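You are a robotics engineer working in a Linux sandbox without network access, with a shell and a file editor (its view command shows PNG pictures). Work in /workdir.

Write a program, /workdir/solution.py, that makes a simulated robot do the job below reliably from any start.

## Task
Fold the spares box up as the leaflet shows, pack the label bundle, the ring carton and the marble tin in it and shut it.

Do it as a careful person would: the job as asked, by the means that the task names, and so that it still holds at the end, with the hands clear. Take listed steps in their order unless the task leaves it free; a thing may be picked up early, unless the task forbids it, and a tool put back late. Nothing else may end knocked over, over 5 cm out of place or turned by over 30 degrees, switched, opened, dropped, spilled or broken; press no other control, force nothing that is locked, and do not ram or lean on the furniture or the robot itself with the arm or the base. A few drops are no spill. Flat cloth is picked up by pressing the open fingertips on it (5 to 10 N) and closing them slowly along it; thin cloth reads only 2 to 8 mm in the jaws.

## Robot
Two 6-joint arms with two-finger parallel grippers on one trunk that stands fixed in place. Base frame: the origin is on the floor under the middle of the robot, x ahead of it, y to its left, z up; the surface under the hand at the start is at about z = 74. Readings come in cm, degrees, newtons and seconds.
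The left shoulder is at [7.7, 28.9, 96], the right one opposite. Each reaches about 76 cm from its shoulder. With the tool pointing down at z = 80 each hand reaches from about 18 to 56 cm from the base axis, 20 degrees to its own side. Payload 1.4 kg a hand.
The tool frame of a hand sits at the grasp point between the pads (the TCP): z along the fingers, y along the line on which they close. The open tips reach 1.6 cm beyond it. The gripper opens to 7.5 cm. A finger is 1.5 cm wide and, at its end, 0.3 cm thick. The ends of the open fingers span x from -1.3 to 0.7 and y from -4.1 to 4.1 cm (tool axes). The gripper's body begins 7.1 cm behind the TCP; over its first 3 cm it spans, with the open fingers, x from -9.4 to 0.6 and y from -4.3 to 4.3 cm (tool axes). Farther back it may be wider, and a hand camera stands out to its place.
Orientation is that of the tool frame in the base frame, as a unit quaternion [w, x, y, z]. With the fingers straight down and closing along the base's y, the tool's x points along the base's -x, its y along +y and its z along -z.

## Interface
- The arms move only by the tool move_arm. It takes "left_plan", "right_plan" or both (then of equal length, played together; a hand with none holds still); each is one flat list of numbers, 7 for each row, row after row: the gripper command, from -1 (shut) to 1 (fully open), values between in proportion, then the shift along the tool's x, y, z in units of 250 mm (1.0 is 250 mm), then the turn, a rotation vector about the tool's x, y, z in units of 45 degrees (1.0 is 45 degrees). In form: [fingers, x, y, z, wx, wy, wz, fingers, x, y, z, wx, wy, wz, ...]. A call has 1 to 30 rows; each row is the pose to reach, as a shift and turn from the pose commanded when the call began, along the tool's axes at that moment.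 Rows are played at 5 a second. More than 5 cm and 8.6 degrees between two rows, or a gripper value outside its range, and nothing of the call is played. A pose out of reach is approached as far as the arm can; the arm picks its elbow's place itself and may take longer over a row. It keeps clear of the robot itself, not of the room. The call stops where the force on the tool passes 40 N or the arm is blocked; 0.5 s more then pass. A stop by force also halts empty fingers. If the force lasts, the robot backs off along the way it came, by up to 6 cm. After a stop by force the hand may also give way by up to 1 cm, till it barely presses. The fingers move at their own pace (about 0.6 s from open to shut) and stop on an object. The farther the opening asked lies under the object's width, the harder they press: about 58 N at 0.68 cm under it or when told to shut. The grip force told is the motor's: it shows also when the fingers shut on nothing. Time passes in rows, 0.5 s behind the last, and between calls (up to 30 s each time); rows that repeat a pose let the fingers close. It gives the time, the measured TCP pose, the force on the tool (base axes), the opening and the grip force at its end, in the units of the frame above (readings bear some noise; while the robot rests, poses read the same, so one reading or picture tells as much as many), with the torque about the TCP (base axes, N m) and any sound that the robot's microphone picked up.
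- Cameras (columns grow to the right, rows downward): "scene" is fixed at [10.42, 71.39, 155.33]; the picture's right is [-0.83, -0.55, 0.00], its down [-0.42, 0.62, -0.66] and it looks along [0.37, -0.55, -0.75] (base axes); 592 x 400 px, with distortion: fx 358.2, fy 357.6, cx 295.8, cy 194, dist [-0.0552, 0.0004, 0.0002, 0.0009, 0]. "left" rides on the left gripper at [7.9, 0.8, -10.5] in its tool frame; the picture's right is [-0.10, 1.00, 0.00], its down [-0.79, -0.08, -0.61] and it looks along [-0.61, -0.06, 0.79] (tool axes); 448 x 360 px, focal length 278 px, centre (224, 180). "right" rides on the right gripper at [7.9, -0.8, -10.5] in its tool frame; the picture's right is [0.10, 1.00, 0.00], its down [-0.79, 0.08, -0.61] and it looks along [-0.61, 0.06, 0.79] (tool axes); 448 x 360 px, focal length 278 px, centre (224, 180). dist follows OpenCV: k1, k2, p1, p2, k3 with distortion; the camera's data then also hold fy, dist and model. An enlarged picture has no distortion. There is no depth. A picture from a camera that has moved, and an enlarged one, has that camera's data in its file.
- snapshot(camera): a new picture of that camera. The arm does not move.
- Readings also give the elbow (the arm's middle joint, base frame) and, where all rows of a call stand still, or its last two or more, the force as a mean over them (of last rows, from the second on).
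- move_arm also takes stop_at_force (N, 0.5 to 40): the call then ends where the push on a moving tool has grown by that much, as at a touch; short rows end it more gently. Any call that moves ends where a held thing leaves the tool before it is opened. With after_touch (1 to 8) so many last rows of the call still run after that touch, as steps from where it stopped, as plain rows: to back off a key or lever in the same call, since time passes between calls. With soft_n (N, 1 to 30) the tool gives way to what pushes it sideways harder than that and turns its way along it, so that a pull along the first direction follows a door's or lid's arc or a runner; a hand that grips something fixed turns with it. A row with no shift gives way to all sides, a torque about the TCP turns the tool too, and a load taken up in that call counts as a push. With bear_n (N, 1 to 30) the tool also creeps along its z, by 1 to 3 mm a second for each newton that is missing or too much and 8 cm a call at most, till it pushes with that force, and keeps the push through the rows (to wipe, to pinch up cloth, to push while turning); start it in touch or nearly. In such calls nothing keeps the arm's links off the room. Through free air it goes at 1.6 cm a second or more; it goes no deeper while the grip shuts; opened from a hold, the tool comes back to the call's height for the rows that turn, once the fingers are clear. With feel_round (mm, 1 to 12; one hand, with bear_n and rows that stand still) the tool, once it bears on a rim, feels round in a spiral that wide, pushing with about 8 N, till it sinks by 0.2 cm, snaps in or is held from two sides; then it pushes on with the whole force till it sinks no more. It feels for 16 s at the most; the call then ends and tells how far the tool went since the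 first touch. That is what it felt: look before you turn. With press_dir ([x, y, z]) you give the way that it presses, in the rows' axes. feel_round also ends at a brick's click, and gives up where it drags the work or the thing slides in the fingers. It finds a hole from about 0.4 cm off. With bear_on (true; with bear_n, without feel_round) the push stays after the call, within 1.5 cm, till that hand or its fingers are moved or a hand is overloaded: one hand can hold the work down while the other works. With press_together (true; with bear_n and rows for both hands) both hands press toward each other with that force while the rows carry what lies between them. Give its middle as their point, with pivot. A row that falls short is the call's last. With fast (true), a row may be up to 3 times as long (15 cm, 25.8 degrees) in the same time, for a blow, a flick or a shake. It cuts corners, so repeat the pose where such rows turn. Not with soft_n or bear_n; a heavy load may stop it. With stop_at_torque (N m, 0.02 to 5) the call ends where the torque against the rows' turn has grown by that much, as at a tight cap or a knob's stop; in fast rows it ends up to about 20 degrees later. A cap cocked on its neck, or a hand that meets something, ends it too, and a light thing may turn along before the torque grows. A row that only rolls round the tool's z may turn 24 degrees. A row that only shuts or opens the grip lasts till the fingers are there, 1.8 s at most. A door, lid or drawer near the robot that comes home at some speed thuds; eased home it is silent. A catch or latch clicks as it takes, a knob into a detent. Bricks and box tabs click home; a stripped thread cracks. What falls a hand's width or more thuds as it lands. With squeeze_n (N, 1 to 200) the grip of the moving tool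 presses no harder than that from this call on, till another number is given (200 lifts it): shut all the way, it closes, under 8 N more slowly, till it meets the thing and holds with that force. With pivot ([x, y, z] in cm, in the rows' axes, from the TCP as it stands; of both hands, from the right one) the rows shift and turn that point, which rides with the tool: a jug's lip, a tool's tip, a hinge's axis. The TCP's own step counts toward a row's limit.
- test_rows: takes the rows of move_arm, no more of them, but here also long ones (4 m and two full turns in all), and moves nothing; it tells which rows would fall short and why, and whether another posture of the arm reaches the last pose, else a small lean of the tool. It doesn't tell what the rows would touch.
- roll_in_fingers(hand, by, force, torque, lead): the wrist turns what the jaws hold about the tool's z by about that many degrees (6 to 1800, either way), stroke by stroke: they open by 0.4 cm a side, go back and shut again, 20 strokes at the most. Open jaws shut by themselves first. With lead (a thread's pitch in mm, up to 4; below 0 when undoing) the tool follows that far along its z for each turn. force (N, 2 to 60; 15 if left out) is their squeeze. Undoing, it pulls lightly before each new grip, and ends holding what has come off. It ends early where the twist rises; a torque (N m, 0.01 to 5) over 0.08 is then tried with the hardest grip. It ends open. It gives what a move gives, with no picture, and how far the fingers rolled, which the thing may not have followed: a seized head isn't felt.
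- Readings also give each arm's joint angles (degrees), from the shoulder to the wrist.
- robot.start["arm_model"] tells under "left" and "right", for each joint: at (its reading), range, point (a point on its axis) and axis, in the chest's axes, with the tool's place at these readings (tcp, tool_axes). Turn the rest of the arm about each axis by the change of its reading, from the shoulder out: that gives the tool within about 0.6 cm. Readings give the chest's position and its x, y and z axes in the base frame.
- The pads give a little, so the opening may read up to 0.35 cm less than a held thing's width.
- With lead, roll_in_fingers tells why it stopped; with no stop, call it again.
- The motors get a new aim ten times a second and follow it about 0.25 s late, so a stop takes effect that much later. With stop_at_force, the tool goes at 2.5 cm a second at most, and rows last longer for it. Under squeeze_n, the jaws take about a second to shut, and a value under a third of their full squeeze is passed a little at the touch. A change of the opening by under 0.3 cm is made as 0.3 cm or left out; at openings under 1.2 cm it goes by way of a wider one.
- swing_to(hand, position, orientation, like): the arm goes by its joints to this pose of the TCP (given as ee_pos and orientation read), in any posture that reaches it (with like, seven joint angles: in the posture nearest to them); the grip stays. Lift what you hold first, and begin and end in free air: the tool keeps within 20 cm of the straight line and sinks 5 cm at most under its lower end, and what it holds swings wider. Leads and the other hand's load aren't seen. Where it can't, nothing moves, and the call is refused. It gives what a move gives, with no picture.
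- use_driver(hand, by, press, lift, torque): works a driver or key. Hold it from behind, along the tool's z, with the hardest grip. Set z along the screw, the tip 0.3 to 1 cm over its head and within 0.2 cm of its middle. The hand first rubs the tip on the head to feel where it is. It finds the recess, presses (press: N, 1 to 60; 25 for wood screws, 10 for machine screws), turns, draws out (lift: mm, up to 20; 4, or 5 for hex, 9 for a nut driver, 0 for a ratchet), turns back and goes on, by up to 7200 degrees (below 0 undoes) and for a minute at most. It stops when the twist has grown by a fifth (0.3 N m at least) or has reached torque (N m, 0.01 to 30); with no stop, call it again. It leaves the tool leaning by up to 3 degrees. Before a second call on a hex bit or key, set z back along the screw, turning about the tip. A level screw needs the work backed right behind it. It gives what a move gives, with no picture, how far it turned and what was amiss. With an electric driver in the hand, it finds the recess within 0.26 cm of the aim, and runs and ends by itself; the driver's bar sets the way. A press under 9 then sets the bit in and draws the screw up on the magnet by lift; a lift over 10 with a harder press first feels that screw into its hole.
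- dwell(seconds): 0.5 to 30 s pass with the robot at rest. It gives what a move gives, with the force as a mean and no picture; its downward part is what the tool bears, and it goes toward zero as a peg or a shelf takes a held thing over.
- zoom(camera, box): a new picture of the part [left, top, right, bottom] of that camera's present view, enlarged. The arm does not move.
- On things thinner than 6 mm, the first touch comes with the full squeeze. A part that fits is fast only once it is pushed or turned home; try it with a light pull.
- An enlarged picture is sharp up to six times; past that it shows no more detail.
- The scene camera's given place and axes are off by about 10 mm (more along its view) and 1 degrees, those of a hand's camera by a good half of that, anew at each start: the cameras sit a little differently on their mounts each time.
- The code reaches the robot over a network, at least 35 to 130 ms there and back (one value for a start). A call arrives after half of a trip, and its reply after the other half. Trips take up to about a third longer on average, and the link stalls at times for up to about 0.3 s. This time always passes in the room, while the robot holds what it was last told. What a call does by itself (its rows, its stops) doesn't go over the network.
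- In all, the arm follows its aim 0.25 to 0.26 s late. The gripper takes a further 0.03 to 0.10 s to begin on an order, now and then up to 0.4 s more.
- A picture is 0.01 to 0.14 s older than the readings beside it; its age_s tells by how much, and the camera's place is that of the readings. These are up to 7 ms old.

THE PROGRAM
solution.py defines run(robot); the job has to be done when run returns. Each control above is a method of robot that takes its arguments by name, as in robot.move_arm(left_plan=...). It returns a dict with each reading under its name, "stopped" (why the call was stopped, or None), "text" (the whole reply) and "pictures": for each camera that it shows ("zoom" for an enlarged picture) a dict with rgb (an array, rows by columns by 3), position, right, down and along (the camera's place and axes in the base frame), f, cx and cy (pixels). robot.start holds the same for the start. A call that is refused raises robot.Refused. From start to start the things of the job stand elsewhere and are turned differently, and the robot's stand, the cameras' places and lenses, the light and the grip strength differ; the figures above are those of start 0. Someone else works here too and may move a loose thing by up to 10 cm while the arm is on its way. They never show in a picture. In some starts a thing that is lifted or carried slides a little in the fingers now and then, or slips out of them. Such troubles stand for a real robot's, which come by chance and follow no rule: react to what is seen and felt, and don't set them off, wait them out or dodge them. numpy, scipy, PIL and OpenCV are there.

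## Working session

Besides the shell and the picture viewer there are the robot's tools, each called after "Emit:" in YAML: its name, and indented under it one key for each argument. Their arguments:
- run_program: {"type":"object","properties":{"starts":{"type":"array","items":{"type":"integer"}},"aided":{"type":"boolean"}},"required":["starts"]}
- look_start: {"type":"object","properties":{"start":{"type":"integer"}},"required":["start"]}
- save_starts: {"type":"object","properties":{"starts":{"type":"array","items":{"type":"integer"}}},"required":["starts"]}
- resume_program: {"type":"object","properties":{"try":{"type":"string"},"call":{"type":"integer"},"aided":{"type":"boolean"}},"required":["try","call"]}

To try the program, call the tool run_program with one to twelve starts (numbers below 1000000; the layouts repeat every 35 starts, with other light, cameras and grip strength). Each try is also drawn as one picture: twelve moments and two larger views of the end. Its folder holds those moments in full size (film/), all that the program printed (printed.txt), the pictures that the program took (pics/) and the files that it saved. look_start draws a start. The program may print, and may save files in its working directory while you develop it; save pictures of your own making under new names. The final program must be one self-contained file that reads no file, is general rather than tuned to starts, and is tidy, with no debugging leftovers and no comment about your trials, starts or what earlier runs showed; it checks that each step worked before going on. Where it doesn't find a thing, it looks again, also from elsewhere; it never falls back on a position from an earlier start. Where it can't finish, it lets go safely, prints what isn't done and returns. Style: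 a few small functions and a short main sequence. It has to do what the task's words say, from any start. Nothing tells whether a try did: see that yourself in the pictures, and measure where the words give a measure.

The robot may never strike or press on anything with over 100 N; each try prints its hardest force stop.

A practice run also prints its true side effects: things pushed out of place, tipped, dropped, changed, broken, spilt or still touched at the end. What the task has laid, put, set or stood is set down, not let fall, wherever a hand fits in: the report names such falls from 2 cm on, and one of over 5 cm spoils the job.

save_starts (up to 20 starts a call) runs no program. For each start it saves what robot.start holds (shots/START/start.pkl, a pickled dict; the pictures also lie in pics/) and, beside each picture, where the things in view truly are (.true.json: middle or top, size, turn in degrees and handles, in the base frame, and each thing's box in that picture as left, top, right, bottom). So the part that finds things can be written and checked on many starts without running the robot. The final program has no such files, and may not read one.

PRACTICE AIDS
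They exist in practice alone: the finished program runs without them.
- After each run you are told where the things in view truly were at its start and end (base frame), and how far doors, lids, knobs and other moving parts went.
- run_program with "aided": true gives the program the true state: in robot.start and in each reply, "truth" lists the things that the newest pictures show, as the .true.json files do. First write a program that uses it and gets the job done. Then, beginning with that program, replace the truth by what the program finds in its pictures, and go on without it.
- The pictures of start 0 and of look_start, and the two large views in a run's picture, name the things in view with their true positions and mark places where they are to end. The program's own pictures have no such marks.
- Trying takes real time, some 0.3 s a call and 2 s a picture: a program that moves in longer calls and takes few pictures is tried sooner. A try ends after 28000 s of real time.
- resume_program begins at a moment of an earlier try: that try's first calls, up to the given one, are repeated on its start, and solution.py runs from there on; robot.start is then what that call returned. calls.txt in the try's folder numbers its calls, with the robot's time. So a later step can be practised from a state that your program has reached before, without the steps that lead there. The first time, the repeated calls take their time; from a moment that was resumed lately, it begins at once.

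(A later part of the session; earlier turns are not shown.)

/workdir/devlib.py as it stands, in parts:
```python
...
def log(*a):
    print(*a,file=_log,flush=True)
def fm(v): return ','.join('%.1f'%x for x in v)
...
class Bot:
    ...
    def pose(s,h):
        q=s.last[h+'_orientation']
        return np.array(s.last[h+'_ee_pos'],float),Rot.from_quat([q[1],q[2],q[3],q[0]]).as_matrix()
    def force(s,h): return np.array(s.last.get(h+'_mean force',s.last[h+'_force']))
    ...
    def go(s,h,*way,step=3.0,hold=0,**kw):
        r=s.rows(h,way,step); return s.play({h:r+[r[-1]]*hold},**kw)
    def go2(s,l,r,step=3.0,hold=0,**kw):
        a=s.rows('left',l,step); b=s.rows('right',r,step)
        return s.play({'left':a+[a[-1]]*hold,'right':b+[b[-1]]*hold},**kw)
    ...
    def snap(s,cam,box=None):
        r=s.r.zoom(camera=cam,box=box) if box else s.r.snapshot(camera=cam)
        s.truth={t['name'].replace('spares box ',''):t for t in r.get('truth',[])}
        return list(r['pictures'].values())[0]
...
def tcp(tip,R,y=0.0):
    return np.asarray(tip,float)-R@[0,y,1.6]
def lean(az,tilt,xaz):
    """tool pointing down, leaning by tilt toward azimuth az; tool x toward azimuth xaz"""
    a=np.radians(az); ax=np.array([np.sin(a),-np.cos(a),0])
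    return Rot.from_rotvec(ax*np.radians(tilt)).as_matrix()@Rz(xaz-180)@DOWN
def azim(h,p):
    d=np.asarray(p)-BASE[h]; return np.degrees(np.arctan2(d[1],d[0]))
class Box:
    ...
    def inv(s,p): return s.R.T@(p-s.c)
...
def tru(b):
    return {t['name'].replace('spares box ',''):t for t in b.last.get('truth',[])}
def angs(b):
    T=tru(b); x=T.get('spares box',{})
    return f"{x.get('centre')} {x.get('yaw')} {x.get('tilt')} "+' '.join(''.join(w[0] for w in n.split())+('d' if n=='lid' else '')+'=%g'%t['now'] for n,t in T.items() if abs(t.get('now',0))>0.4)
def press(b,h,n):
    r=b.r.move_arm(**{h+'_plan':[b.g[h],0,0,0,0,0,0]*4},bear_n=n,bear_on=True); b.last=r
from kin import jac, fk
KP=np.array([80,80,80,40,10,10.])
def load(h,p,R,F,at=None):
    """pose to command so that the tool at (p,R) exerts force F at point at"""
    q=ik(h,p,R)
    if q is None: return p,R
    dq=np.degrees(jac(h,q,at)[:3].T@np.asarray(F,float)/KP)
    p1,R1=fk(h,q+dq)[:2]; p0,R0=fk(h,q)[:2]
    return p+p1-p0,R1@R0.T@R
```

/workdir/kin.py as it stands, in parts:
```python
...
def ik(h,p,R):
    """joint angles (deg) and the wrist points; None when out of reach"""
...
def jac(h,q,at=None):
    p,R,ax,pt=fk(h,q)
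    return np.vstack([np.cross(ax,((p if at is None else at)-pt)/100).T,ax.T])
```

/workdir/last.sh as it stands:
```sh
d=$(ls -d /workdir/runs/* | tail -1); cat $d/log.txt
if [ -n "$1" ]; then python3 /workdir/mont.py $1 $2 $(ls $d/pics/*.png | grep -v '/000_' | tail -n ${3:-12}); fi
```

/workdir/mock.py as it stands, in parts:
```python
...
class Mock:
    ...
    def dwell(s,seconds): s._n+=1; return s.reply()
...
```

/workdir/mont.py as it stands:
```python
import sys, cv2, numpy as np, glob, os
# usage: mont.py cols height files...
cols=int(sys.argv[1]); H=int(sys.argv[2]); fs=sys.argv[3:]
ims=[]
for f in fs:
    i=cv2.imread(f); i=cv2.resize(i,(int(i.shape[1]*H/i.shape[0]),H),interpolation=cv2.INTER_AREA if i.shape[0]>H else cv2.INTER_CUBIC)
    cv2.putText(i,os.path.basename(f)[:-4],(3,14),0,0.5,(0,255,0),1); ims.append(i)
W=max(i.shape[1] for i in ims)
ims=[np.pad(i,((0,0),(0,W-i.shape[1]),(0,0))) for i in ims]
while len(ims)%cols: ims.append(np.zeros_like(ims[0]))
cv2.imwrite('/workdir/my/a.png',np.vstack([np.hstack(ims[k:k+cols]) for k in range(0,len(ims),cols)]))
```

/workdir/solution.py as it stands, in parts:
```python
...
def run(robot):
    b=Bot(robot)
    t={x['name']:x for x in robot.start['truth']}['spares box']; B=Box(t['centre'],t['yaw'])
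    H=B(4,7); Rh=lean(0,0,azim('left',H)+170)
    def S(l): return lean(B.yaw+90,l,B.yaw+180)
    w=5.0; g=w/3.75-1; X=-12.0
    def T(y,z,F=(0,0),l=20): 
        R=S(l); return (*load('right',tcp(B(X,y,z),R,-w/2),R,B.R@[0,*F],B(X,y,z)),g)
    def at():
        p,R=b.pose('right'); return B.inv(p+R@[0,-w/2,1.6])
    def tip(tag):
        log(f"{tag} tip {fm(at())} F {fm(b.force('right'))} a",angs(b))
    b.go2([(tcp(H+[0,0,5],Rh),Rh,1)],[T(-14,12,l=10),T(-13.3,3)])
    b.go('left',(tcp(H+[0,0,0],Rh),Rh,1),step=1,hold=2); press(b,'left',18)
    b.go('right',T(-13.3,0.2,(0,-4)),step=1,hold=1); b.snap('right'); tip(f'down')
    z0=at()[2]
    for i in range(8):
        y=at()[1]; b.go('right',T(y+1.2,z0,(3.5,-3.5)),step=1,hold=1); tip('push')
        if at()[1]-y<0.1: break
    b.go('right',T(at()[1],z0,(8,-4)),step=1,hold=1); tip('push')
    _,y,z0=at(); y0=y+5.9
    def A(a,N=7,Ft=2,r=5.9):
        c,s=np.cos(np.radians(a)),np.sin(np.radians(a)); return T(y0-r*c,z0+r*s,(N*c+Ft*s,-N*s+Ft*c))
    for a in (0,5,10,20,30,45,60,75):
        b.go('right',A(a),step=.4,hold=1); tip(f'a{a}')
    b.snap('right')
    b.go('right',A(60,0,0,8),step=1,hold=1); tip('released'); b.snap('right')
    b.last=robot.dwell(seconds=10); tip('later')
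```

Emit:
run_program:
  starts: [13]
  aided: true

```text
start 13: the program ran to its end; ended at 37 s after 21 calls; force stops 0; side effects: sp box is still touched; picture: runs/026_start13/film.png
truly, at the start (base frame, cm): spares box middle [38.7, 3.5, 74.1], turned 2.0 degrees; label bundle middle [53.8, -29.9, 74.9], turned -55.0 degrees; spares box inside top [38.7, 3.7, 74.3], turned 2.0 degrees; ring carton middle [40.6, -26.4, 75.0], turned 0.0 degrees; marble tin middle [29.0, -20.8, 75.0], turned -78.0 degrees; spares box left side middle [25.9, 3.0, 74.1], turned to 0.0 degrees (shut 90.0, open 0.0); spares box left back ear middle [25.6, 13.5, 74.1], turned to 0.0 degrees (shut 90.0, open 0.0); spares box left front ear middle [26.3, -7.5, 74.1], turned to -0.0 degrees (shut 90.0, open 0.0); spares box back wall middle [38.3, 14.1, 74.1], turned to -0.0 degrees (shut 90.0, open 0.0); spares box front wall middle [39.1, -7.1, 74.1], turned to -0.0 degrees (shut 90.0, open 0.0); spares box wall top middle [39.3, -10.1, 74.1], turned to -0.0 degrees (shut 90.0, open 0.0); spindle gear middle [38.9, -38.5, 77.5], turned -90.0 degrees; spares box left lid wing middle [26.2, 24.0, 74.1], turned to 0.0 degrees (shut 90.0, open 0.0); spares box inner wall middle [39.4, -13.0, 74.1], turned to -0.0 degrees (shut 90.0, open 0.0); spares box lid middle [38.0, 24.1, 74.1], turned to 0.0 degrees (shut 90.0, open 0.0); big gear middle [29.4, -46.5, 77.0], turned -90.0 degrees
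truly, at the end (base frame, cm): spares box middle [38.7, 3.7, 74.1], turned 1.0 degrees; label bundle middle [53.8, -29.9, 74.9], turned -55.0 degrees; spares box inside top [38.7, 3.8, 74.3], turned 1.0 degrees; ring carton middle [40.6, -26.4, 75.0], turned 0.0 degrees; marble tin middle [29.0, -20.8, 75.0], turned -78.0 degrees; spares box back wall middle [38.5, 14.3, 74.1], turned to 0.0 degrees (shut 90.0, open 0.0); spares box left front ear middle [26.1, -6.8, 75.2], turned to 21.5 degrees (shut 90.0, open 0.0); spares box right back ear middle [51.3, 14.4, 74.1], turned to 0.0 degrees (shut 90.0, open 0.0); spares box right side middle [51.5, 3.9, 74.1], turned to 0.0 degrees (shut 90.0, open 0.0); spares box left side middle [25.9, 3.4, 74.1], turned to 0.0 degrees (shut 90.0, open 0.0); spares box front wall middle [38.9, -6.9, 74.1], turned to -0.0 degrees (shut 90.0, open 0.0); spares box wall top middle [38.9, -9.9, 74.1], turned to -0.0 degrees (shut 90.0, open 0.0); spares box inner wall middle [39.0, -12.8, 74.1], turned to 0.0 degrees (shut 90.0, open 0.0); spares box lid middle [38.3, 24.3, 74.1], turned to -0.0 degrees (shut 90.0, open 0.0); spares box right lid wing middle [50.1, 24.8, 74.1], turned to 0.0 degrees (shut 90.0, open 0.0); spares box left back ear middle [25.7, 14.0, 74.2], turned to 0.0 degrees (shut 90.0, open 0.0)
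truly, parts that move: spares box left side turns from 90 (shut) to 0 (open) degrees: 0 at the start, 0 to 0.1 on the way, 0 at the end; spares box left back ear turns from 90 (shut) to 0 (open) degrees: 0 at the start, 0 to 0 on the way, 0 at the end; spares box left front ear turns from 90 (shut) to 0 (open) degrees: -0 at the start, -0 to 49.7 on the way, 21.5 at the end; spares box back wall turns from 90 (shut) to 0 (open) degrees: -0 at the start, -0 to -0 on the way, 0 at the end; spares box front wall turns from 90 (shut) to 0 (open) degrees: -0 at the start, -0 to -0 on the way, -0 at the end; spares box wall top turns from 90 (shut) to 0 (open) degrees: -0 at the start, -0 to -0 on the way, -0 at the end; spares box left lid wing turns from 90 (shut) to 0 (open) degrees: 0 at the start, 0 to 0 on the way, 0 at the end; spares box inner wall turns from 90 (shut) to 0 (open) degrees: -0 at the start, -0 to -0 on the way, 0 at the end
```

```bash
cd /workdir; ./last.sh 3 280 3
```

```text
down tip -12.2,-13.6,0.4 F -0.2,0.4,5.9 a [38.7, 3.5, 74.1] 2.0 0 
push tip -12.4,-12.2,0.6 F -1.7,-1.8,1.8 a [38.7, 3.5, 74.1] 2.0 0 
push tip -12.5,-11.8,0.5 F -0.8,-6.1,3.6 a [38.7, 3.5, 74.1] 2.0 0 
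push tip -12.5,-11.8,0.5 F -1.6,-6.3,3.1 a [38.7, 3.5, 74.1] 2.0 0 
push tip -12.5,-11.7,0.5 F 0.5,-4.6,0.1 a [38.7, 3.5, 74.1] 2.0 0 
a0 tip -12.6,-11.5,0.7 F -0.8,-5.3,-1.1 a [38.7, 3.6, 74.1] 1.0 0 lfe=1
a5 tip -12.6,-11.4,0.8 F 0.1,-3.8,-2.4 a [38.7, 3.6, 74.1] 1.0 0 lfe=1.3
a10 tip -12.6,-11.4,1.2 F 0.6,-4.6,-2.4 a [38.7, 3.7, 74.1] 1.0 0 lfe=4.9
a20 tip -12.7,-11.2,2.1 F 0.5,-3.4,-2.2 a [38.7, 3.7, 74.1] 1.0 0 lfe=13.9
a30 tip -12.7,-10.9,3.0 F 0.8,-3.9,-1.4 a [38.7, 3.7, 74.1] 1.0 0 lfe=23
a45 tip -12.7,-10.4,3.9 F 2.0,-5.2,-0.3 a [38.7, 3.7, 74.1] 1.0 0 lfe=32.9
a60 tip -12.8,-9.8,4.5 F 0.9,-4.7,1.1 a [38.7, 3.7, 74.1] 1.0 0 lfe=41.2
a75 tip -12.8,-9.1,5.1 F 0.5,-5.5,2.6 a [38.7, 3.7, 74.1] 1.0 0 lfe=49.6
released tip -11.7,-9.4,7.1 F 1.9,2.0,-0.4 a [38.7, 3.7, 74.1] 1.0 0 lfe=21.5
later tip -11.7,-9.5,7.1 F 1.7,2.0,-0.7 a [38.7, 3.7, 74.1] 1.0 0 lfe=21.5
```

```bash
cd /workdir; python3 - <<'E'
s=open('solution.py').read()
s=s.replace("""    b.last=robot.dwell(seconds=10); tip('later')
""","""    b.go('right',T(y0-8,6),T(y0-8,1.5),step=2)
    for a in (70,95,120,140,160):
        b.go('right',*[A(k,0,1.5,3.8) for k in range(10,a+1,10)],step=1.5,hold=1); tip(f'A{a}')
        b.go('right',*[A(k,0,0,3.8) for k in range(a,9,-20)],step=1.5,hold=1); tip('  off')
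    b.snap('right')
""")
open('solution.py','w').write(s)
E
```

```text
(no output)
```

Emit:
run_program:
  starts: [13]
  aided: true

```text
start 13: the program ran to its end; ended at 55 s after 32 calls; force stops 0; side effects: sp box is still touched; picture: runs/027_start13/film.png
truly, at the start (base frame, cm): spares box middle [38.7, 3.5, 74.1], turned 2.0 degrees; label bundle middle [53.8, -29.9, 74.9], turned -55.0 degrees; spares box inside top [38.7, 3.7, 74.3], turned 2.0 degrees; ring carton middle [40.6, -26.4, 75.0], turned 0.0 degrees; marble tin middle [29.0, -20.8, 75.0], turned -78.0 degrees; spares box left side middle [25.9, 3.0, 74.1], turned to 0.0 degrees (shut 90.0, open 0.0); spares box left back ear middle [25.6, 13.5, 74.1], turned to 0.0 degrees (shut 90.0, open 0.0); spares box left front ear middle [26.3, -7.5, 74.1], turned to -0.0 degrees (shut 90.0, open 0.0); spares box back wall middle [38.3, 14.1, 74.1], turned to -0.0 degrees (shut 90.0, open 0.0); spares box front wall middle [39.1, -7.1, 74.1], turned to -0.0 degrees (shut 90.0, open 0.0); spares box wall top middle [39.3, -10.1, 74.1], turned to -0.0 degrees (shut 90.0, open 0.0); spindle gear middle [38.9, -38.5, 77.5], turned -90.0 degrees; spares box left lid wing middle [26.2, 24.0, 74.1], turned to 0.0 degrees (shut 90.0, open 0.0); spares box inner wall middle [39.4, -13.0, 74.1], turned to -0.0 degrees (shut 90.0, open 0.0); spares box lid middle [38.0, 24.1, 74.1], turned to 0.0 degrees (shut 90.0, open 0.0); big gear middle [29.4, -46.5, 77.0], turned -90.0 degrees
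truly, at the end (base frame, cm): spares box middle [38.7, 3.6, 74.1], turned 2.0 degrees; label bundle middle [53.8, -29.9, 74.9], turned -55.0 degrees; spares box inside top [38.7, 3.8, 74.3], turned 2.0 degrees; ring carton middle [40.6, -26.4, 75.0], turned 0.0 degrees; marble tin middle [29.0, -20.8, 75.0], turned -78.0 degrees; spares box left front ear middle [26.2, -7.2, 74.2], turned to 0.1 degrees (shut 90.0, open 0.0); spares box back wall middle [38.5, 14.2, 74.1], turned to 0.0 degrees (shut 90.0, open 0.0); spares box right back ear middle [51.3, 14.4, 74.1], turned to 0.0 degrees (shut 90.0, open 0.0); spares box left side middle [25.9, 3.3, 74.1], turned to 0.0 degrees (shut 90.0, open 0.0); spares box right side middle [51.6, 3.9, 74.1], turned to 0.0 degrees (shut 90.0, open 0.0); spares box front wall middle [39.0, -7.0, 74.1], turned to -0.0 degrees (shut 90.0, open 0.0); spares box wall top middle [39.1, -10.0, 74.1], turned to -0.0 degrees (shut 90.0, open 0.0); spares box inner wall middle [39.2, -12.9, 74.1], turned to 0.0 degrees (shut 90.0, open 0.0); spares box lid middle [38.2, 24.2, 74.1], turned to -0.0 degrees (shut 90.0, open 0.0); spares box right lid wing middle [49.9, 24.8, 74.1], turned to 0.0 degrees (shut 90.0, open 0.0); spares box left back ear middle [25.7, 13.8, 74.1], turned to 0.0 degrees (shut 90.0, open 0.0)
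truly, parts that move: spares box left side turns from 90 (shut) to 0 (open) degrees: 0 at the start, 0 to 0 on the way, 0 at the end; spares box left back ear turns from 90 (shut) to 0 (open) degrees: 0 at the start, 0 to 0 on the way, 0 at the end; spares box left front ear turns from 90 (shut) to 0 (open) degrees: -0 at the start, -0 to 0.1 on the way, 0.1 at the end; spares box back wall turns from 90 (shut) to 0 (open) degrees: -0 at the start, -0 to -0 on the way, 0 at the end; spares box front wall turns from 90 (shut) to 0 (open) degrees: -0 at the start, -0 to -0 on the way, -0 at the end; spares box wall top turns from 90 (shut) to 0 (open) degrees: -0 at the start, -0 to -0 on the way, -0 at the end; spares box left lid wing turns from 90 (shut) to 0 (open) degrees: 0 at the start, 0 to 0 on the way, 0 at the end; spares box inner wall turns from 90 (shut) to 0 (open) degrees: -0 at the start, -0 to -0 on the way, 0 at the end
```

```bash
cd /workdir; ./last.sh 4 280 4 | tail -12
```

```text
a75 tip -12.9,-7.5,5.2 F -0.4,-1.5,-0.8 a [38.7, 3.6, 74.1] 2.0 0 
released tip -11.9,-9.2,7.2 F 1.6,2.5,-1.6 a [38.7, 3.6, 74.1] 2.0 0 
A70 tip -12.4,-7.1,3.7 F 0.9,-0.7,-3.0 a [38.7, 3.6, 74.1] 2.0 0 
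  off tip -11.8,-9.2,1.9 F -0.3,1.5,2.0 a [38.7, 3.6, 74.1] 2.0 0 
A95 tip -12.1,-5.6,4.3 F -0.7,-0.5,-0.5 a [38.7, 3.6, 74.1] 2.0 0 
  off tip -12.0,-9.2,2.0 F 0.2,1.5,1.3 a [38.7, 3.6, 74.1] 2.0 0 
A120 tip -12.1,-3.8,4.2 F -1.3,-3.0,0.5 a [38.7, 3.6, 74.1] 2.0 0 
  off tip -12.2,-9.5,2.0 F 1.0,2.3,-0.1 a [38.7, 3.6, 74.1] 2.0 0 
A140 tip -12.3,-3.1,3.2 F -1.3,-1.8,1.0 a [38.7, 3.6, 74.1] 2.0 0 
  off tip -11.8,-9.4,2.0 F 0.5,1.2,0.0 a [38.7, 3.6, 74.1] 2.0 0 
A160 tip -12.3,-2.8,1.9 F -1.3,-2.9,1.3 a [38.7, 3.6, 74.1] 2.0 0 
  off tip -12.1,-9.3,2.0 F 0.8,1.6,-0.3 a [38.7, 3.6, 74.1] 2.0 0 
```

```bash
cd /workdir; ./last.sh | head -9
```

```text
down tip -12.3,-13.6,0.4 F -1.2,-0.3,5.9 a [38.7, 3.5, 74.1] 2.0 0 
push tip -12.3,-12.2,0.6 F -1.8,-1.8,1.7 a [38.7, 3.5, 74.1] 2.0 0 
push tip -12.8,-11.8,0.5 F -1.4,-5.5,2.6 a [38.7, 3.5, 74.1] 2.0 0 
push tip -13.0,-11.8,0.5 F -0.7,-5.8,4.4 a [38.7, 3.5, 74.1] 2.0 0 
push tip -12.9,-11.8,0.5 F -0.2,-4.5,0.0 a [38.7, 3.5, 74.1] 2.0 0 
a0 tip -13.0,-11.6,0.7 F -1.5,-4.3,-0.5 a [38.7, 3.6, 74.1] 2.0 0 
a5 tip -13.1,-11.6,0.8 F -0.1,-3.6,-2.7 a [38.7, 3.6, 74.1] 2.0 0 
a10 tip -12.5,-9.7,2.2 F 0.8,-1.1,-1.7 a [38.7, 3.6, 74.1] 2.0 0 
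a20 tip -12.5,-9.4,2.9 F 0.0,0.1,-2.1 a [38.7, 3.6, 74.1] 2.0 0 
```

```bash
cd /workdir; cat > fitk.py <<'E'
import pickle,glob,numpy as np
from kin import *
np.set_printoptions(precision=2,suppress=True,linewidth=200)
D=[];T=[]
for f in sorted(glob.glob('runs/02[0-7]*/rec.pkl')):
    for cmd,r in pickle.load(open(f,'rb')):
        if 'right' not in cmd or 'right_mean force' not in r: continue
        h='right'; q=r[h+'_orientation']; R=Rot.from_quat([*q[1:],q[0]]).as_matrix(); p=np.array(r[h+'_ee_pos'])
        a,c=ik(h,p,R),ik(h,*cmd[h])
        if a is None or c is None or 'start14' in f: continue
        D.append(np.radians(c-a)); T.append(-jac(h,a).T@np.r_[r[h+'_force'],r[h+'_moment']])
D,T=np.array(D),np.array(T); print(len(D))
for j in range(6):
    A=np.c_[D[:,j],np.ones(len(D))]; k=np.linalg.lstsq(A,T[:,j],rcond=None)[0]
    print(j,k,'res',(T[:,j]-A@k).std().round(2),'tau sd',T[:,j].std().round(2),'dq sd',np.degrees(D[:,j].std()).round(2))
np.save('tmp/DT.npy',np.c_[D,T])
for d,t in list(zip(D,T))[-45:-28]: print(np.degrees(d),t)
E
python3 fitk.py
```

```text
0Traceback (most recent call last):
  File "/workdir/fitk.py", line 14, in <module>
    A=np.c_[D[:,j],np.ones(len(D))]; k=np.linalg.lstsq(A,T[:,j],rcond=None)[0]
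            ~^^^^^
IndexError: too many indices for array: array is 1-dimensional, but 2 were indexed
```

```bash
cd /workdir; sed -i "s/ or 'right_mean force' not in r//" fitk.py; python3 fitk.py
```

```text
119
0 [34.03  0.1 ] res 0.53 tau sd 0.75 dq sd 0.88
1 [24.98 -0.11] res 0.62 tau sd 0.8 dq sd 1.18
2 [25.88 -0.12] res 0.55 tau sd 0.85 dq sd 1.44
3 [ 8.26 -0.21] res 0.47 tau sd 0.51 dq sd 1.44
4 [ 7.3  -0.14] res 0.28 tau sd 0.38 dq sd 2.06
5 [8.42 0.03] res 0.06 tau sd 0.15 dq sd 0.93
[ 2.33 -1.07 -4.03 -2.54  1.08  0.75] [ 0.46 -1.87 -2.82 -1.44 -0.52  0.25]
[ 3.45  0.1  -6.89  0.14  2.73  1.64] [ 0.61 -1.8  -2.62 -1.32 -0.6   0.25]
[ 4.66  1.97 -9.94  2.36  4.5   2.62] [ 0.26 -1.57 -2.63 -1.44 -0.39  0.23]
[ 1.48 -3.86 -6.6   4.15  3.93 -0.25] [ 0.93 -1.63 -2.35 -1.19 -0.65  0.21]
[-0.23  0.76  0.08 -2.46 -1.57 -0.7 ] [-0.17 -0.08 -0.22 -0.17  0.06 -0.08]
[-0.2   1.27  0.48 -1.19  0.43 -0.53] [-0.12  1.5   0.82 -0.09  0.28 -0.11]
[ 0.41  1.05 -0.91 -0.46 -0.95  0.39] [-0.07  0.02 -0.76 -0.56  0.05  0.1 ]
[ 1.11  1.23 -1.2  -1.68 -1.84  1.36] [ 1.    0.18 -1.23 -0.98 -0.47  0.27]
[ 1.36  1.35 -1.34 -2.11 -2.23  1.71] [ 0.83 -0.08 -1.62 -1.13 -0.41  0.32]
[ 0.36  0.32 -0.64 -2.88 -5.83  0.82] [ 1.06 -0.46 -1.   -0.57 -0.75  0.2 ]
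[ 0.45 -0.91 -1.16 -2.57 -5.89  1.27] [ 0.89 -1.02 -1.76 -0.85 -0.84  0.28]
[ 0.48 -1.64 -1.25 -1.65 -5.64  1.37] [ 0.79 -1.06 -1.27 -0.48 -0.81  0.24]
[ 0.66 -1.68 -1.45 -1.25 -5.2   1.48] [ 1.08 -1.03 -1.26 -0.46 -0.98  0.28]
[ 0.97 -1.36 -1.67 -0.88 -4.4   1.4 ] [ 0.81 -0.85 -0.98 -0.32 -0.77  0.22]
[ 1.22 -1.31 -1.27 -1.41 -3.66  1.36] [ 0.99 -0.66 -0.9  -0.36 -0.77  0.21]
[ 1.4  -1.01 -1.46 -0.97 -2.71  1.52] [ 1.51 -0.31 -0.65 -0.33 -0.87  0.28]
[ 1.43 -0.76 -1.2  -1.48 -2.41  1.46] [ 1.14 -0.01 -0.66 -0.5  -0.64  0.24]
```

```bash
cd /workdir; sed -i "s/for f in sorted(glob.glob('runs\/02\[0-7\]\*\/rec.pkl'))/for f in [f'runs\/0{k}_start13\/rec.pkl' for k in (18,19,20,21,23,24,26,27)]/; s/^for d,t in list.*//" fitk.py; cat >> fitk.py <<'E'
import cv2
im=np.full((300,1800,3),255,np.uint8)
for j in range(6):
    sx=140/np.abs(D[:,j]).max(); sy=140/np.abs(T[:,j]).max()
    cv2.line(im,(j*300,150),(j*300+290,150),(0,0,0)); cv2.line(im,(j*300+150,0),(j*300+150,300),(0,0,0))
    cv2.putText(im,'%.1f deg %.1f Nm'%(np.degrees(140/sx),140/sy),(j*300,15),0,.5,(0,0,255))
    for d,t in zip(D[:,j],T[:,j]): cv2.circle(im,(int(j*300+150+d*sx),int(150-t*sy)),2,(255,0,0),-1)
cv2.imwrite('my/a.png',im)
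E
python3 fitk.py
```

```text
125
0 [62.45 -0.01] res 0.36 tau sd 0.97 dq sd 0.82
1 [29.1   0.13] res 0.65 tau sd 0.87 dq sd 1.16
2 [47.25  0.11] res 0.46 tau sd 0.79 dq sd 0.78
3 [10.03 -0.04] res 0.39 tau sd 0.45 dq sd 1.27
4 [10.2  -0.03] res 0.23 tau sd 0.4 dq sd 1.82
5 [8.81 0.02] res 0.06 tau sd 0.15 dq sd 0.93
```

View /workdir/my/a.png

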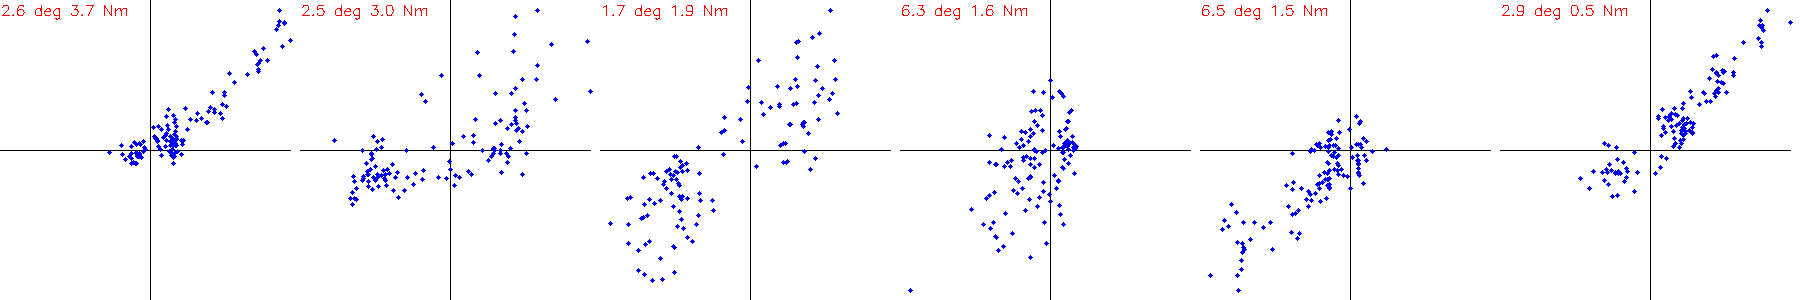

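```bash
cd /workdir; sed -i 's/KP=np.array(\[80,80,80,40,10,10.\])/KP=np.array([80,80,80,15,10,10.])/' devlib.py; cat > solution.py <<'E'
import sys; sys.path.insert(0,'/workdir')
from devlib import *
def run(robot):
    b=Bot(robot)
    t={x['name']:x for x in robot.start['truth']}['spares box']; B=Box(t['centre'],t['yaw'])
    H=B(2,6); Rh=lean(0,0,azim('left',H)+170)
    w=5.0; g=w/3.75-1; X=-12.0; L=[10]
    def T(y,z,F=(0,0)): 
        R=lean(B.yaw+90,L[0],B.yaw+180); return (*load('right',tcp(B(X,y,z),R,-w/2),R,B.R@[0,*F],B(X,y,z)),g)
    def at():
        p,R=b.pose('right'); return B.inv(p+R@[0,-w/2,1.6])
    def ang(): return tru(b).get('left front ear',{}).get('now',0)
    def ln(): z=B.R.T@b.pose('right')[1][:,2]; return np.degrees(np.arcsin(z[:2]))
    b.go2([(tcp(H+[0,0,5],Rh),Rh,1)],[T(-14,12),T(-13.3,3)])
    b.go('left',(tcp(H+[0,0,0],Rh),Rh,1),step=1,hold=2); press(b,'left',25); b.snap('right')
    for l,N in ((12,9),(12,9),(12,6),(12,6),(6,9),(6,9),(6,6),(6,6),(18,9),(18,9),(18,6),(18,6)):
        L[0]=l; t=tru(b).get('spares box')
        if t: B=Box(t['centre'],t['yaw'])
        b.go('right',T(-13,3),step=2); b.go('right',T(-12.8,0.2,(0,-4)),step=1,hold=1); z0=at()[2]
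        for i in range(6):
            y=at()[1]; b.go('right',T(y+.8,z0,(4,-6)),step=1,hold=1)
            if at()[1]-y<0.1: break
        b.go('right',T(at()[1],z0,(N,-6)),step=1,hold=1)
        _,y,z0=at(); y0=y+5.9; s=f'l{l} N{N} n{i} tip {fm(at())} F {fm(b.force("right"))} lean {fm(ln())} :'
        def A(a,Ft=2,r=5.9):
            c,s=np.cos(np.radians(a)),np.sin(np.radians(a)); return T(y0-r*c,z0+r*s,(N*c+Ft*s,-N*s+Ft*c))
        for a in (0,12,24):
            b.go('right',A(a),step=.4,hold=1); s+=f' {ang()} (z{at()[2]-z0:.2f} F{b.force("right")[1]:.0f})'
        log(s)
        b.go('right',T(-14,3),step=2)
    log(angs(b))
E
python3 mock.py 13 | head -3
```

```text
call 10 hands 0.7 3 body fp
call 11 hands 0.3 3 body body
call 12 hands 0.2 2 fm body
```

Emit:
run_program:
  starts: [13]
  aided: true

```text
start 13: the program ran to its end; ended at 176 s after 128 calls; force stops 0; side effects: sp box is still touched; picture: runs/028_start13/film.png
truly, at the start (base frame, cm): spares box middle [38.7, 3.5, 74.1], turned 2.0 degrees; label bundle middle [53.8, -29.9, 74.9], turned -55.0 degrees; spares box inside top [38.7, 3.7, 74.3], turned 2.0 degrees; ring carton middle [40.6, -26.4, 75.0], turned 0.0 degrees; marble tin middle [29.0, -20.8, 75.0], turned -78.0 degrees; spares box left side middle [25.9, 3.0, 74.1], turned to 0.0 degrees (shut 90.0, open 0.0); spares box left back ear middle [25.6, 13.5, 74.1], turned to 0.0 degrees (shut 90.0, open 0.0); spares box left front ear middle [26.3, -7.5, 74.1], turned to -0.0 degrees (shut 90.0, open 0.0); spares box back wall middle [38.3, 14.1, 74.1], turned to -0.0 degrees (shut 90.0, open 0.0); spares box front wall middle [39.1, -7.1, 74.1], turned to -0.0 degrees (shut 90.0, open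 0.0); spares box wall top middle [39.3, -10.1, 74.1], turned to -0.0 degrees (shut 90.0, open 0.0); spindle gear middle [38.9, -38.5, 77.5], turned -90.0 degrees; spares box left lid wing middle [26.2, 24.0, 74.1], turned to 0.0 degrees (shut 90.0, open 0.0); spares box inner wall middle [39.4, -13.0, 74.1], turned to -0.0 degrees (shut 90.0, open 0.0); spares box lid middle [38.0, 24.1, 74.1], turned to 0.0 degrees (shut 90.0, open 0.0); big gear middle [29.4, -46.5, 77.0], turned -90.0 degrees
truly, at the end (base frame, cm): spares box middle [38.8, 4.1, 74.1], turned -2.0 degrees; label bundle middle [53.8, -29.9, 74.9], turned -55.0 degrees; spares box inside top [38.8, 4.3, 74.3], turned -2.0 degrees; ring carton middle [40.6, -26.4, 75.0], turned 0.0 degrees; marble tin middle [29.0, -20.8, 75.0], turned -78.0 degrees; spares box left front ear middle [25.6, -5.7, 75.3], turned to 23.2 degrees (shut 90.0, open 0.0); spares box back wall middle [39.2, 14.7, 74.1], turned to 0.0 degrees (shut 90.0, open 0.0); spares box right side middle [51.6, 3.6, 74.2], turned to 0.0 degrees (shut 90.0, open 0.0); spares box right back ear middle [52.0, 14.1, 74.2], turned to 0.0 degrees (shut 90.0, open 0.0); spares box wall top middle [38.3, -9.5, 74.1], turned to 0.0 degrees (shut 90.0, open 0.0); spares box front wall middle [38.4, -6.5, 74.1], turned to -0.0 degrees (shut 90.0, open 0.0); spares box inner wall middle [38.2, -12.4, 74.2], turned to -0.0 degrees (shut 90.0, open 0.0); spares box left side middle [26.0, 4.6, 74.2], turned to 0.0 degrees (shut 90.0, open 0.0); spares box lid middle [39.6, 24.7, 74.1], turned to -0.0 degrees (shut 90.0, open 0.0); spares box left back ear middle [26.4, 15.1, 74.2], turned to 0.0 degrees (shut 90.0, open 0.0); spares box right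 front ear middle [51.2, -6.9, 74.2], turned to 0.0 degrees (shut 90.0, open 0.0)
truly, parts that move: spares box left side turns from 90 (shut) to 0 (open) degrees: 0 at the start, 0 to 0.3 on the way, 0 at the end; spares box left back ear turns from 90 (shut) to 0 (open) degrees: 0 at the start, 0 to 0 on the way, 0 at the end; spares box left front ear turns from 90 (shut) to 0 (open) degrees: -0 at the start, -0 to 49.1 on the way, 23.2 at the end; spares box back wall turns from 90 (shut) to 0 (open) degrees: -0 at the start, -0 to -0 on the way, 0 at the end; spares box front wall turns from 90 (shut) to 0 (open) degrees: -0 at the start, -0 to -0 on the way, -0 at the end; spares box wall top turns from 90 (shut) to 0 (open) degrees: -0 at the start, -0 to -0 on the way, 0 at the end; spares box left lid wing turns from 90 (shut) to 0 (open) degrees: 0 at the start, 0 to 0 on the way, 0 at the end; spares box inner wall turns from 90 (shut) to 0 (open) degrees: -0 at the start, -0 to -0 on the way, -0 at the end
```

```bash
cd /workdir; ./last.sh
```

```text
l12 N9 n3 tip -11.8,-11.6,0.3 F -0.2,-6.6,4.0 lean 0.6,11.4 : 0.6 (z0.18 F-7) 4.5 (z0.66 F-6) 14.2 (z1.64 F-6)
l12 N9 n5 tip -11.9,-11.5,0.3 F 0.9,-5.3,4.5 lean 0.3,11.7 : 3.3 (z0.15 F-7) 7.4 (z0.63 F-6) 18.3 (z1.72 F-7)
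l12 N6 n3 tip -11.9,-11.6,0.3 F 0.4,-2.3,1.8 lean 0.3,11.7 : 6.5 (z0.13 F-6) 11.7 (z0.71 F-5) 21.7 (z1.73 F-6)
l12 N6 n5 tip -11.9,-11.5,0.3 F -0.1,-3.5,3.2 lean 0.1,11.6 : 7.0 (z0.10 F-5) 11.8 (z0.65 F-5) 23.1 (z1.77 F-5)
l6 N9 n2 tip -11.7,-11.3,0.5 F 0.0,-7.3,3.2 lean 0.6,6.1 : 8.5 (z0.19 F-9) 13.9 (z0.80 F-7) 23.8 (z1.73 F-8)
l6 N9 n2 tip -11.6,-11.3,0.5 F 0.9,-7.8,4.8 lean 0.3,5.8 : 7.5 (z0.12 F-7) 12.9 (z0.73 F-6) 23.0 (z1.72 F-7)
l6 N6 n2 tip -11.8,-11.4,0.5 F 1.4,-4.9,6.3 lean 0.1,6.0 : 7.9 (z0.13 F-5) 13.2 (z0.73 F-4) 25.1 (z1.85 F-4)
l6 N6 n2 tip -11.8,-11.5,0.4 F -0.6,-4.6,5.2 lean 0.3,5.5 : 5.4 (z0.11 F-5) 10.1 (z0.69 F-4) 19.7 (z1.62 F-5)
l18 N9 n1 tip -11.8,-11.5,0.7 F -0.6,-4.7,1.9 lean 0.2,20.5 : 13.4 (z0.55 F-8) 18.4 (z1.11 F-7) 44.8 (z2.52 F-3)
l18 N9 n1 tip -11.7,-13.1,0.5 F 1.5,-5.5,7.1 lean 0.5,17.1 : 33.9 (z0.99 F-1) 42.7 (z1.97 F-1) 49.1 (z2.87 F-0)
l18 N6 n1 tip -11.7,-13.2,0.5 F 0.9,-3.1,5.8 lean 0.4,17.1 : 18.0 (z0.60 F-2) 28.0 (z1.55 F-1) 37.7 (z2.61 F0)
l18 N6 n1 tip -11.9,-13.2,0.5 F 1.1,-3.4,6.0 lean 0.2,17.3 : 18.4 (z0.65 F-2) 26.0 (z1.46 F-0) 34.9 (z2.40 F-0)
[38.8, 4.1, 74.1] -2.0 0 lfe=23.2
```

```bash
cd /workdir; cat > solution.py <<'E'
import sys; sys.path.insert(0,'/workdir')
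from devlib import *
def run(robot):
    b=Bot(robot)
    B=Box((38.8,4.1),-2)
    w=5.0; g=w/3.75-1; X=-12.3; y0=-5.8
    def T(y,z,F=(0,0),l=20): 
        R=lean(B.yaw+90,l,B.yaw+180); return (*load('right',tcp(B(X,y,z),R,-w/2),R,B.R@[0,*F],B(X,y,z)),g)
    def at():
        p,R=b.pose('right'); return B.inv(p+R@[0,-w/2,1.6])
    def tip(tag): log(f"{tag} tip {fm(at())} F {fm(b.force('right'))} a",angs(b))
    def A(a,Ft=2,r=4.2):
        c,s=np.cos(np.radians(a)),np.sin(np.radians(a)); return T(y0-r*c,.4+r*s,(Ft*s,Ft*c))
    b.go('right',T(-14,3),T(-13.5,0.6),step=2); b.snap('right')
    for a in (60,90,110,130,150,170):
        b.go('right',*[A(k) for k in range(10,a+1,10)],step=1.5,hold=2); tip(f'A{a}')
        b.go('right',*[A(k,0) for k in range(a,9,-20)],step=1.5,hold=1); tip('  off')
    b.snap('right'); b.last=robot.dwell(seconds=30); tip('later')
E
tail -2 runs/028_start13/calls.txt | cut -c1-150
```

```text
127 174.7 s move_arm
128 175.9 s move_arm
```

Emit:
resume_program:
  try: "runs/028_start13"
  call: 128
  aided: true

```text
start 13: the program ran to its end; ended at 242 s after 16 calls; force stops 0; side effects: sp box is still touched; sp box left front ear is still touched; picture: runs/029_start13/film.png
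truly, at the start (base frame, cm): spares box middle [38.7, 3.5, 74.1], turned 2.0 degrees; label bundle middle [53.8, -29.9, 74.9], turned -55.0 degrees; spares box inside top [38.7, 3.7, 74.3], turned 2.0 degrees; ring carton middle [40.6, -26.4, 75.0], turned 0.0 degrees; marble tin middle [29.0, -20.8, 75.0], turned -78.0 degrees; spares box left side middle [25.9, 3.0, 74.1], turned to 0.0 degrees (shut 90.0, open 0.0); spares box left back ear middle [25.6, 13.5, 74.1], turned to 0.0 degrees (shut 90.0, open 0.0); spares box left front ear middle [26.3, -7.5, 74.1], turned to -0.0 degrees (shut 90.0, open 0.0); spares box back wall middle [38.3, 14.1, 74.1], turned to -0.0 degrees (shut 90.0, open 0.0); spares box front wall middle [39.1, -7.1, 74.1], turned to -0.0 degrees (shut 90.0, open 0.0); spares box wall top middle [39.3, -10.1, 74.1], turned to -0.0 degrees (shut 90.0, open 0.0); spindle gear middle [38.9, -38.5, 77.5], turned -90.0 degrees; spares box left lid wing middle [26.2, 24.0, 74.1], turned to 0.0 degrees (shut 90.0, open 0.0); spares box inner wall middle [39.4, -13.0, 74.1], turned to -0.0 degrees (shut 90.0, open 0.0); spares box lid middle [38.0, 24.1, 74.1], turned to 0.0 degrees (shut 90.0, open 0.0); big gear middle [29.4, -46.5, 77.0], turned -90.0 degrees
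truly, at the end (base frame, cm): spares box middle [38.8, 4.1, 74.1], turned -2.0 degrees; label bundle middle [53.8, -29.9, 74.9], turned -55.0 degrees; spares box inside top [38.8, 4.2, 74.3], turned -2.0 degrees; ring carton middle [40.6, -26.4, 75.0], turned 0.0 degrees; marble tin middle [29.0, -20.8, 75.0], turned -78.0 degrees; spares box left front ear middle [25.7, -3.3, 77.1], turned to 83.8 degrees (shut 90.0, open 0.0); spares box back wall middle [39.2, 14.6, 74.1], turned to 0.0 degrees (shut 90.0, open 0.0); spares box left side middle [26.0, 4.6, 74.1], turned to 0.0 degrees (shut 90.0, open 0.0); spares box right side middle [51.6, 3.6, 74.2], turned to 0.0 degrees (shut 90.0, open 0.0); spares box front wall middle [38.4, -6.5, 74.1], turned to -0.0 degrees (shut 90.0, open 0.0); spares box right back ear middle [52.0, 14.1, 74.2], turned to 0.0 degrees (shut 90.0, open 0.0); spares box wall top middle [38.3, -9.5, 74.2], turned to 0.0 degrees (shut 90.0, open 0.0); spares box inner wall middle [38.2, -12.4, 74.2], turned to -0.0 degrees (shut 90.0, open 0.0); spares box lid middle [39.6, 24.7, 74.1], turned to -0.0 degrees (shut 90.0, open 0.0); spares box left back ear middle [26.4, 15.1, 74.2], turned to 0.0 degrees (shut 90.0, open 0.0); spares box right front ear middle [51.2, -6.9, 74.2], turned to 0.0 degrees (shut 90.0, open 0.0)
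truly, parts that move: spares box left side turns from 90 (shut) to 0 (open) degrees: 0 at the start, 0 to 0.7 on the way, 0 at the end; spares box left back ear turns from 90 (shut) to 0 (open) degrees: 0 at the start, 0 to 0 on the way, 0 at the end; spares box left front ear turns from 90 (shut) to 0 (open) degrees: -0 at the start, -0 to 167.7 on the way, 83.8 at the end; spares box back wall turns from 90 (shut) to 0 (open) degrees: -0 at the start, -0 to -0 on the way, 0 at the end; spares box front wall turns from 90 (shut) to 0 (open) degrees: -0 at the start, -0 to -0 on the way, -0 at the end; spares box wall top turns from 90 (shut) to 0 (open) degrees: -0 at the start, -0 to -0 on the way, 0 at the end; spares box left lid wing turns from 90 (shut) to 0 (open) degrees: 0 at the start, 0 to 0 on the way, 0 at the end; spares box inner wall turns from 90 (shut) to 0 (open) degrees: -0 at the start, -0 to -0 on the way, -0 at the end
```

```bash
cd /workdir; ./last.sh
```

```text
A60 tip -12.2,-8.5,3.7 F 0.6,-1.6,-2.2 a [38.8, 4.1, 74.1] -2.0 0 lfe=56.4
  off tip -12.4,-10.4,2.4 F -0.1,0.2,1.5 a [38.8, 4.1, 74.1] -2.0 0 lfe=35.8
A90 tip -12.2,-6.1,5.1 F -1.5,-3.0,-0.2 a [38.8, 4.1, 74.1] -2.0 0 lfe=85.1 ls=0.7
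  off tip -12.0,-10.2,1.9 F -0.9,1.0,2.2 a [38.8, 4.1, 74.1] -2.0 0 lfe=41.8
A110 tip -12.1,-4.6,5.1 F -2.1,-3.2,1.4 a [38.8, 4.1, 74.1] -2.0 0 lfe=105.9
  off tip -11.9,-10.3,2.0 F -0.3,1.9,1.6 a [38.8, 4.1, 74.1] -2.0 0 lfe=53.6
A130 tip -12.1,-3.4,4.2 F -2.1,-3.5,1.0 a [38.8, 4.1, 74.1] -2.0 0 lfe=125
  off tip -11.9,-10.3,1.9 F -0.7,-0.2,1.2 a [38.8, 4.1, 74.1] -2.0 0 lfe=64.6
A150 tip -12.4,-3.1,2.9 F -1.9,-3.2,1.7 a [38.8, 4.1, 74.1] -2.0 0 lfe=143.1
  off tip -11.8,-10.3,2.0 F -0.1,1.4,1.8 a [38.8, 4.1, 74.1] -2.0 0 lfe=74.9
A170 tip -12.4,-2.7,1.6 F -2.1,-2.7,2.1 a [38.8, 4.1, 74.1] -2.0 0 lfe=167.7
  off tip -11.8,-10.2,2.1 F 0.1,0.8,1.6 a [38.8, 4.1, 74.1] -2.0 0 lfe=84
later tip -12.0,-10.5,1.9 F -0.3,0.3,1.4 a [38.8, 4.1, 74.1] -2.0 0 lfe=83.8
```

```bash
cd /workdir; cat > solution.py <<'E'
import sys; sys.path.insert(0,'/workdir')
from devlib import *
def run(robot):
    b=Bot(robot)
    B=Box((38.8,4.1),-2)
    w=0.0; g=-1; X=-12.3; y0=-5.8
    def T(y,z,F=(0,0),l=20): 
        R=lean(B.yaw+90,l,B.yaw+180); return (*load('right',tcp(B(X,y,z),R,-w/2),R,B.R@[0,*F],B(X,y,z)),g)
    def at():
        p,R=b.pose('right'); return B.inv(p+R@[0,-w/2,1.6])
    def tip(tag): log(f"{tag} tip {fm(at())} F {fm(b.force('right'))} a",angs(b))
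    def A(a,Ft=2,r=4.2):
        c,s=np.cos(np.radians(a)),np.sin(np.radians(a)); return T(y0-r*c,.4+r*s,(Ft*s,Ft*c))
    b.go('right',(b.cmd['right'][0]+[0,-3,4],None,1/3)); b.go('right',T(-14,5),T(-13.5,0.6),step=2); b.snap('right')
    for a,wait in ((90,0),(90,0),(90,0),(90,5),(90,30),(90,30),(180,0),(200,0),(200,30)):
        b.go('right',*[A(k) for k in range(10,a+1,10)],step=1.5,hold=2); tip(f'A{a}')
        if wait: b.last=robot.dwell(seconds=wait); tip(f' wait {wait}')
        b.go('right',*[A(k,0) for k in range(a,9,-20)],step=1.5,hold=1); tip('  off')
    b.snap('right'); b.last=robot.dwell(seconds=30); tip('later')
E
```

```text
(no output)
```

Emit:
resume_program:
  try: "runs/028_start13"
  call: 128
  aided: true

```text
start 13: the program ran to its end; ended at 351 s after 27 calls; force stops 0; side effects: sp box is still touched; sp box left front ear is still touched; picture: runs/030_start13/film.png
truly, at the start (base frame, cm): spares box middle [38.7, 3.5, 74.1], turned 2.0 degrees; label bundle middle [53.8, -29.9, 74.9], turned -55.0 degrees; spares box inside top [38.7, 3.7, 74.3], turned 2.0 degrees; ring carton middle [40.6, -26.4, 75.0], turned 0.0 degrees; marble tin middle [29.0, -20.8, 75.0], turned -78.0 degrees; spares box left side middle [25.9, 3.0, 74.1], turned to 0.0 degrees (shut 90.0, open 0.0); spares box left back ear middle [25.6, 13.5, 74.1], turned to 0.0 degrees (shut 90.0, open 0.0); spares box left front ear middle [26.3, -7.5, 74.1], turned to -0.0 degrees (shut 90.0, open 0.0); spares box back wall middle [38.3, 14.1, 74.1], turned to -0.0 degrees (shut 90.0, open 0.0); spares box front wall middle [39.1, -7.1, 74.1], turned to -0.0 degrees (shut 90.0, open 0.0); spares box wall top middle [39.3, -10.1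, 74.1], turned to -0.0 degrees (shut 90.0, open 0.0); spindle gear middle [38.9, -38.5, 77.5], turned -90.0 degrees; spares box left lid wing middle [26.2, 24.0, 74.1], turned to 0.0 degrees (shut 90.0, open 0.0); spares box inner wall middle [39.4, -13.0, 74.1], turned to -0.0 degrees (shut 90.0, open 0.0); spares box lid middle [38.0, 24.1, 74.1], turned to 0.0 degrees (shut 90.0, open 0.0); big gear middle [29.4, -46.5, 77.0], turned -90.0 degrees
truly, at the end (base frame, cm): spares box middle [38.8, 4.0, 74.1], turned -2.0 degrees; label bundle middle [53.8, -29.9, 74.9], turned -55.0 degrees; spares box inside top [38.8, 4.2, 74.3], turned -2.0 degrees; ring carton middle [40.6, -26.4, 75.0], turned 0.0 degrees; marble tin middle [29.0, -20.8, 75.0], turned -78.0 degrees; spares box left front ear middle [25.9, -0.1, 74.6], turned to 172.0 degrees (shut 90.0, open 0.0); spares box left side middle [26.0, 4.6, 74.1], turned to -0.0 degrees (shut 90.0, open 0.0); spares box back wall middle [39.3, 14.6, 74.1], turned to 0.0 degrees (shut 90.0, open 0.0); spares box right side middle [51.6, 3.5, 74.1], turned to 0.0 degrees (shut 90.0, open 0.0); spares box right back ear middle [52.0, 14.0, 74.2], turned to 0.0 degrees (shut 90.0, open 0.0); spares box front wall middle [38.4, -6.5, 74.1], turned to -0.0 degrees (shut 90.0, open 0.0); spares box wall top middle [38.3, -9.5, 74.2], turned to 0.0 degrees (shut 90.0, open 0.0); spares box left back ear middle [26.5, 15.1, 74.2], turned to 0.0 degrees (shut 90.0, open 0.0); spares box inner wall middle [38.2, -12.4, 74.2], turned to -0.0 degrees (shut 90.0, open 0.0); spares box lid middle [39.7, 24.7, 74.1], turned to -0.0 degrees (shut 90.0, open 0.0); spares box right front ear middle [51.2, -7.0, 74.2], turned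 to -0.0 degrees (shut 90.0, open 0.0)
truly, parts that move: spares box left side turns from 90 (shut) to 0 (open) degrees: 0 at the start, 0 to 0.3 on the way, -0 at the end; spares box left back ear turns from 90 (shut) to 0 (open) degrees: 0 at the start, 0 to 0 on the way, 0 at the end; spares box left front ear turns from 90 (shut) to 0 (open) degrees: -0 at the start, -0 to 172 on the way, 172 at the end; spares box back wall turns from 90 (shut) to 0 (open) degrees: -0 at the start, -0 to -0 on the way, 0 at the end; spares box front wall turns from 90 (shut) to 0 (open) degrees: -0 at the start, -0 to -0 on the way, -0 at the end; spares box wall top turns from 90 (shut) to 0 (open) degrees: -0 at the start, -0 to -0 on the way, 0 at the end; spares box left lid wing turns from 90 (shut) to 0 (open) degrees: 0 at the start, 0 to 0 on the way, 0 at the end; spares box inner wall turns from 90 (shut) to 0 (open) degrees: -0 at the start, -0 to -0 on the way, -0 at the end
```

```bash
cd /workdir; ./last.sh | sed 's/a \[.*\] -2.0 0//'
```

```text
A90 tip -12.0,-6.3,5.2 F -2.3,-3.1,0.6  lfe=87.6
  off tip -12.0,-10.5,1.8 F -0.1,-0.5,1.8  lfe=43.4
A90 tip -12.2,-6.2,5.0 F -1.5,-2.4,-0.4  lfe=89
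  off tip -11.9,-10.4,1.9 F -0.9,0.6,1.5  lfe=46.1
A90 tip -12.2,-6.0,5.0 F -1.3,-2.0,-0.5  lfe=90.7
  off tip -11.8,-10.3,2.0 F -0.1,1.1,1.1  lfe=48.3
A90 tip -12.2,-6.1,5.0 F -1.4,-2.7,-0.8  lfe=89.9
 wait 5 tip -12.2,-6.1,5.1 F -1.1,-2.4,-0.5  lfe=90
  off tip -11.8,-10.4,2.0 F 1.1,0.6,1.1  lfe=51.4
A90 tip -12.3,-6.2,4.9 F -1.0,-2.6,-1.0  lfe=88.6
 wait 30 tip -12.2,-6.0,5.0 F -0.8,-1.9,-0.7  lfe=91.4
  off tip -11.9,-10.4,1.9 F -0.4,0.7,1.9  lfe=52.8
A90 tip -12.3,-6.1,5.0 F -0.9,-2.0,-0.5  lfe=90.3
 wait 30 tip -12.3,-5.9,5.1 F -0.7,-1.9,-0.6  lfe=92.8
  off tip -12.0,-10.2,2.0 F -0.2,0.5,1.4  lfe=53.7
A180 tip -12.5,-2.7,1.5 F -1.8,-4.2,7.5  lfe=172
  off tip -11.9,-10.2,2.4 F 0.3,0.3,0.6  lfe=92.8
  SHORT ["right hand(row 20: the arm would meet the robot's body; short by 1.0 cm and 0.0 degrees)"]
A200 tip -12.5,-2.8,1.4 F -2.4,-4.5,11.1  lfe=172
  SHORT ["right hand(row 1: the arm would meet the robot's body; short by 1.3 cm and 1.0 degrees)"]
  off tip -12.5,-2.8,1.4 F -2.6,-5.5,12.2  lfe=172
  SHORT ["right hand(row 2: the arm would meet the robot's body; short by 0.9 cm and 0.0 degrees)"]
A200 tip -12.3,-3.1,1.5 F 1.7,-0.2,10.1  lfe=172
 wait 30 tip -12.3,-3.1,1.5 F 0.2,0.3,9.8  lfe=172
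  SHORT ["right hand(row 1: the arm would meet the robot's body; short by 1.3 cm and 1.0 degrees)"]
  off tip -12.3,-3.1,1.5 F -0.2,0.6,9.6  lfe=172
later tip -12.3,-3.1,1.5 F -0.2,0.1,9.2  lfe=172
```

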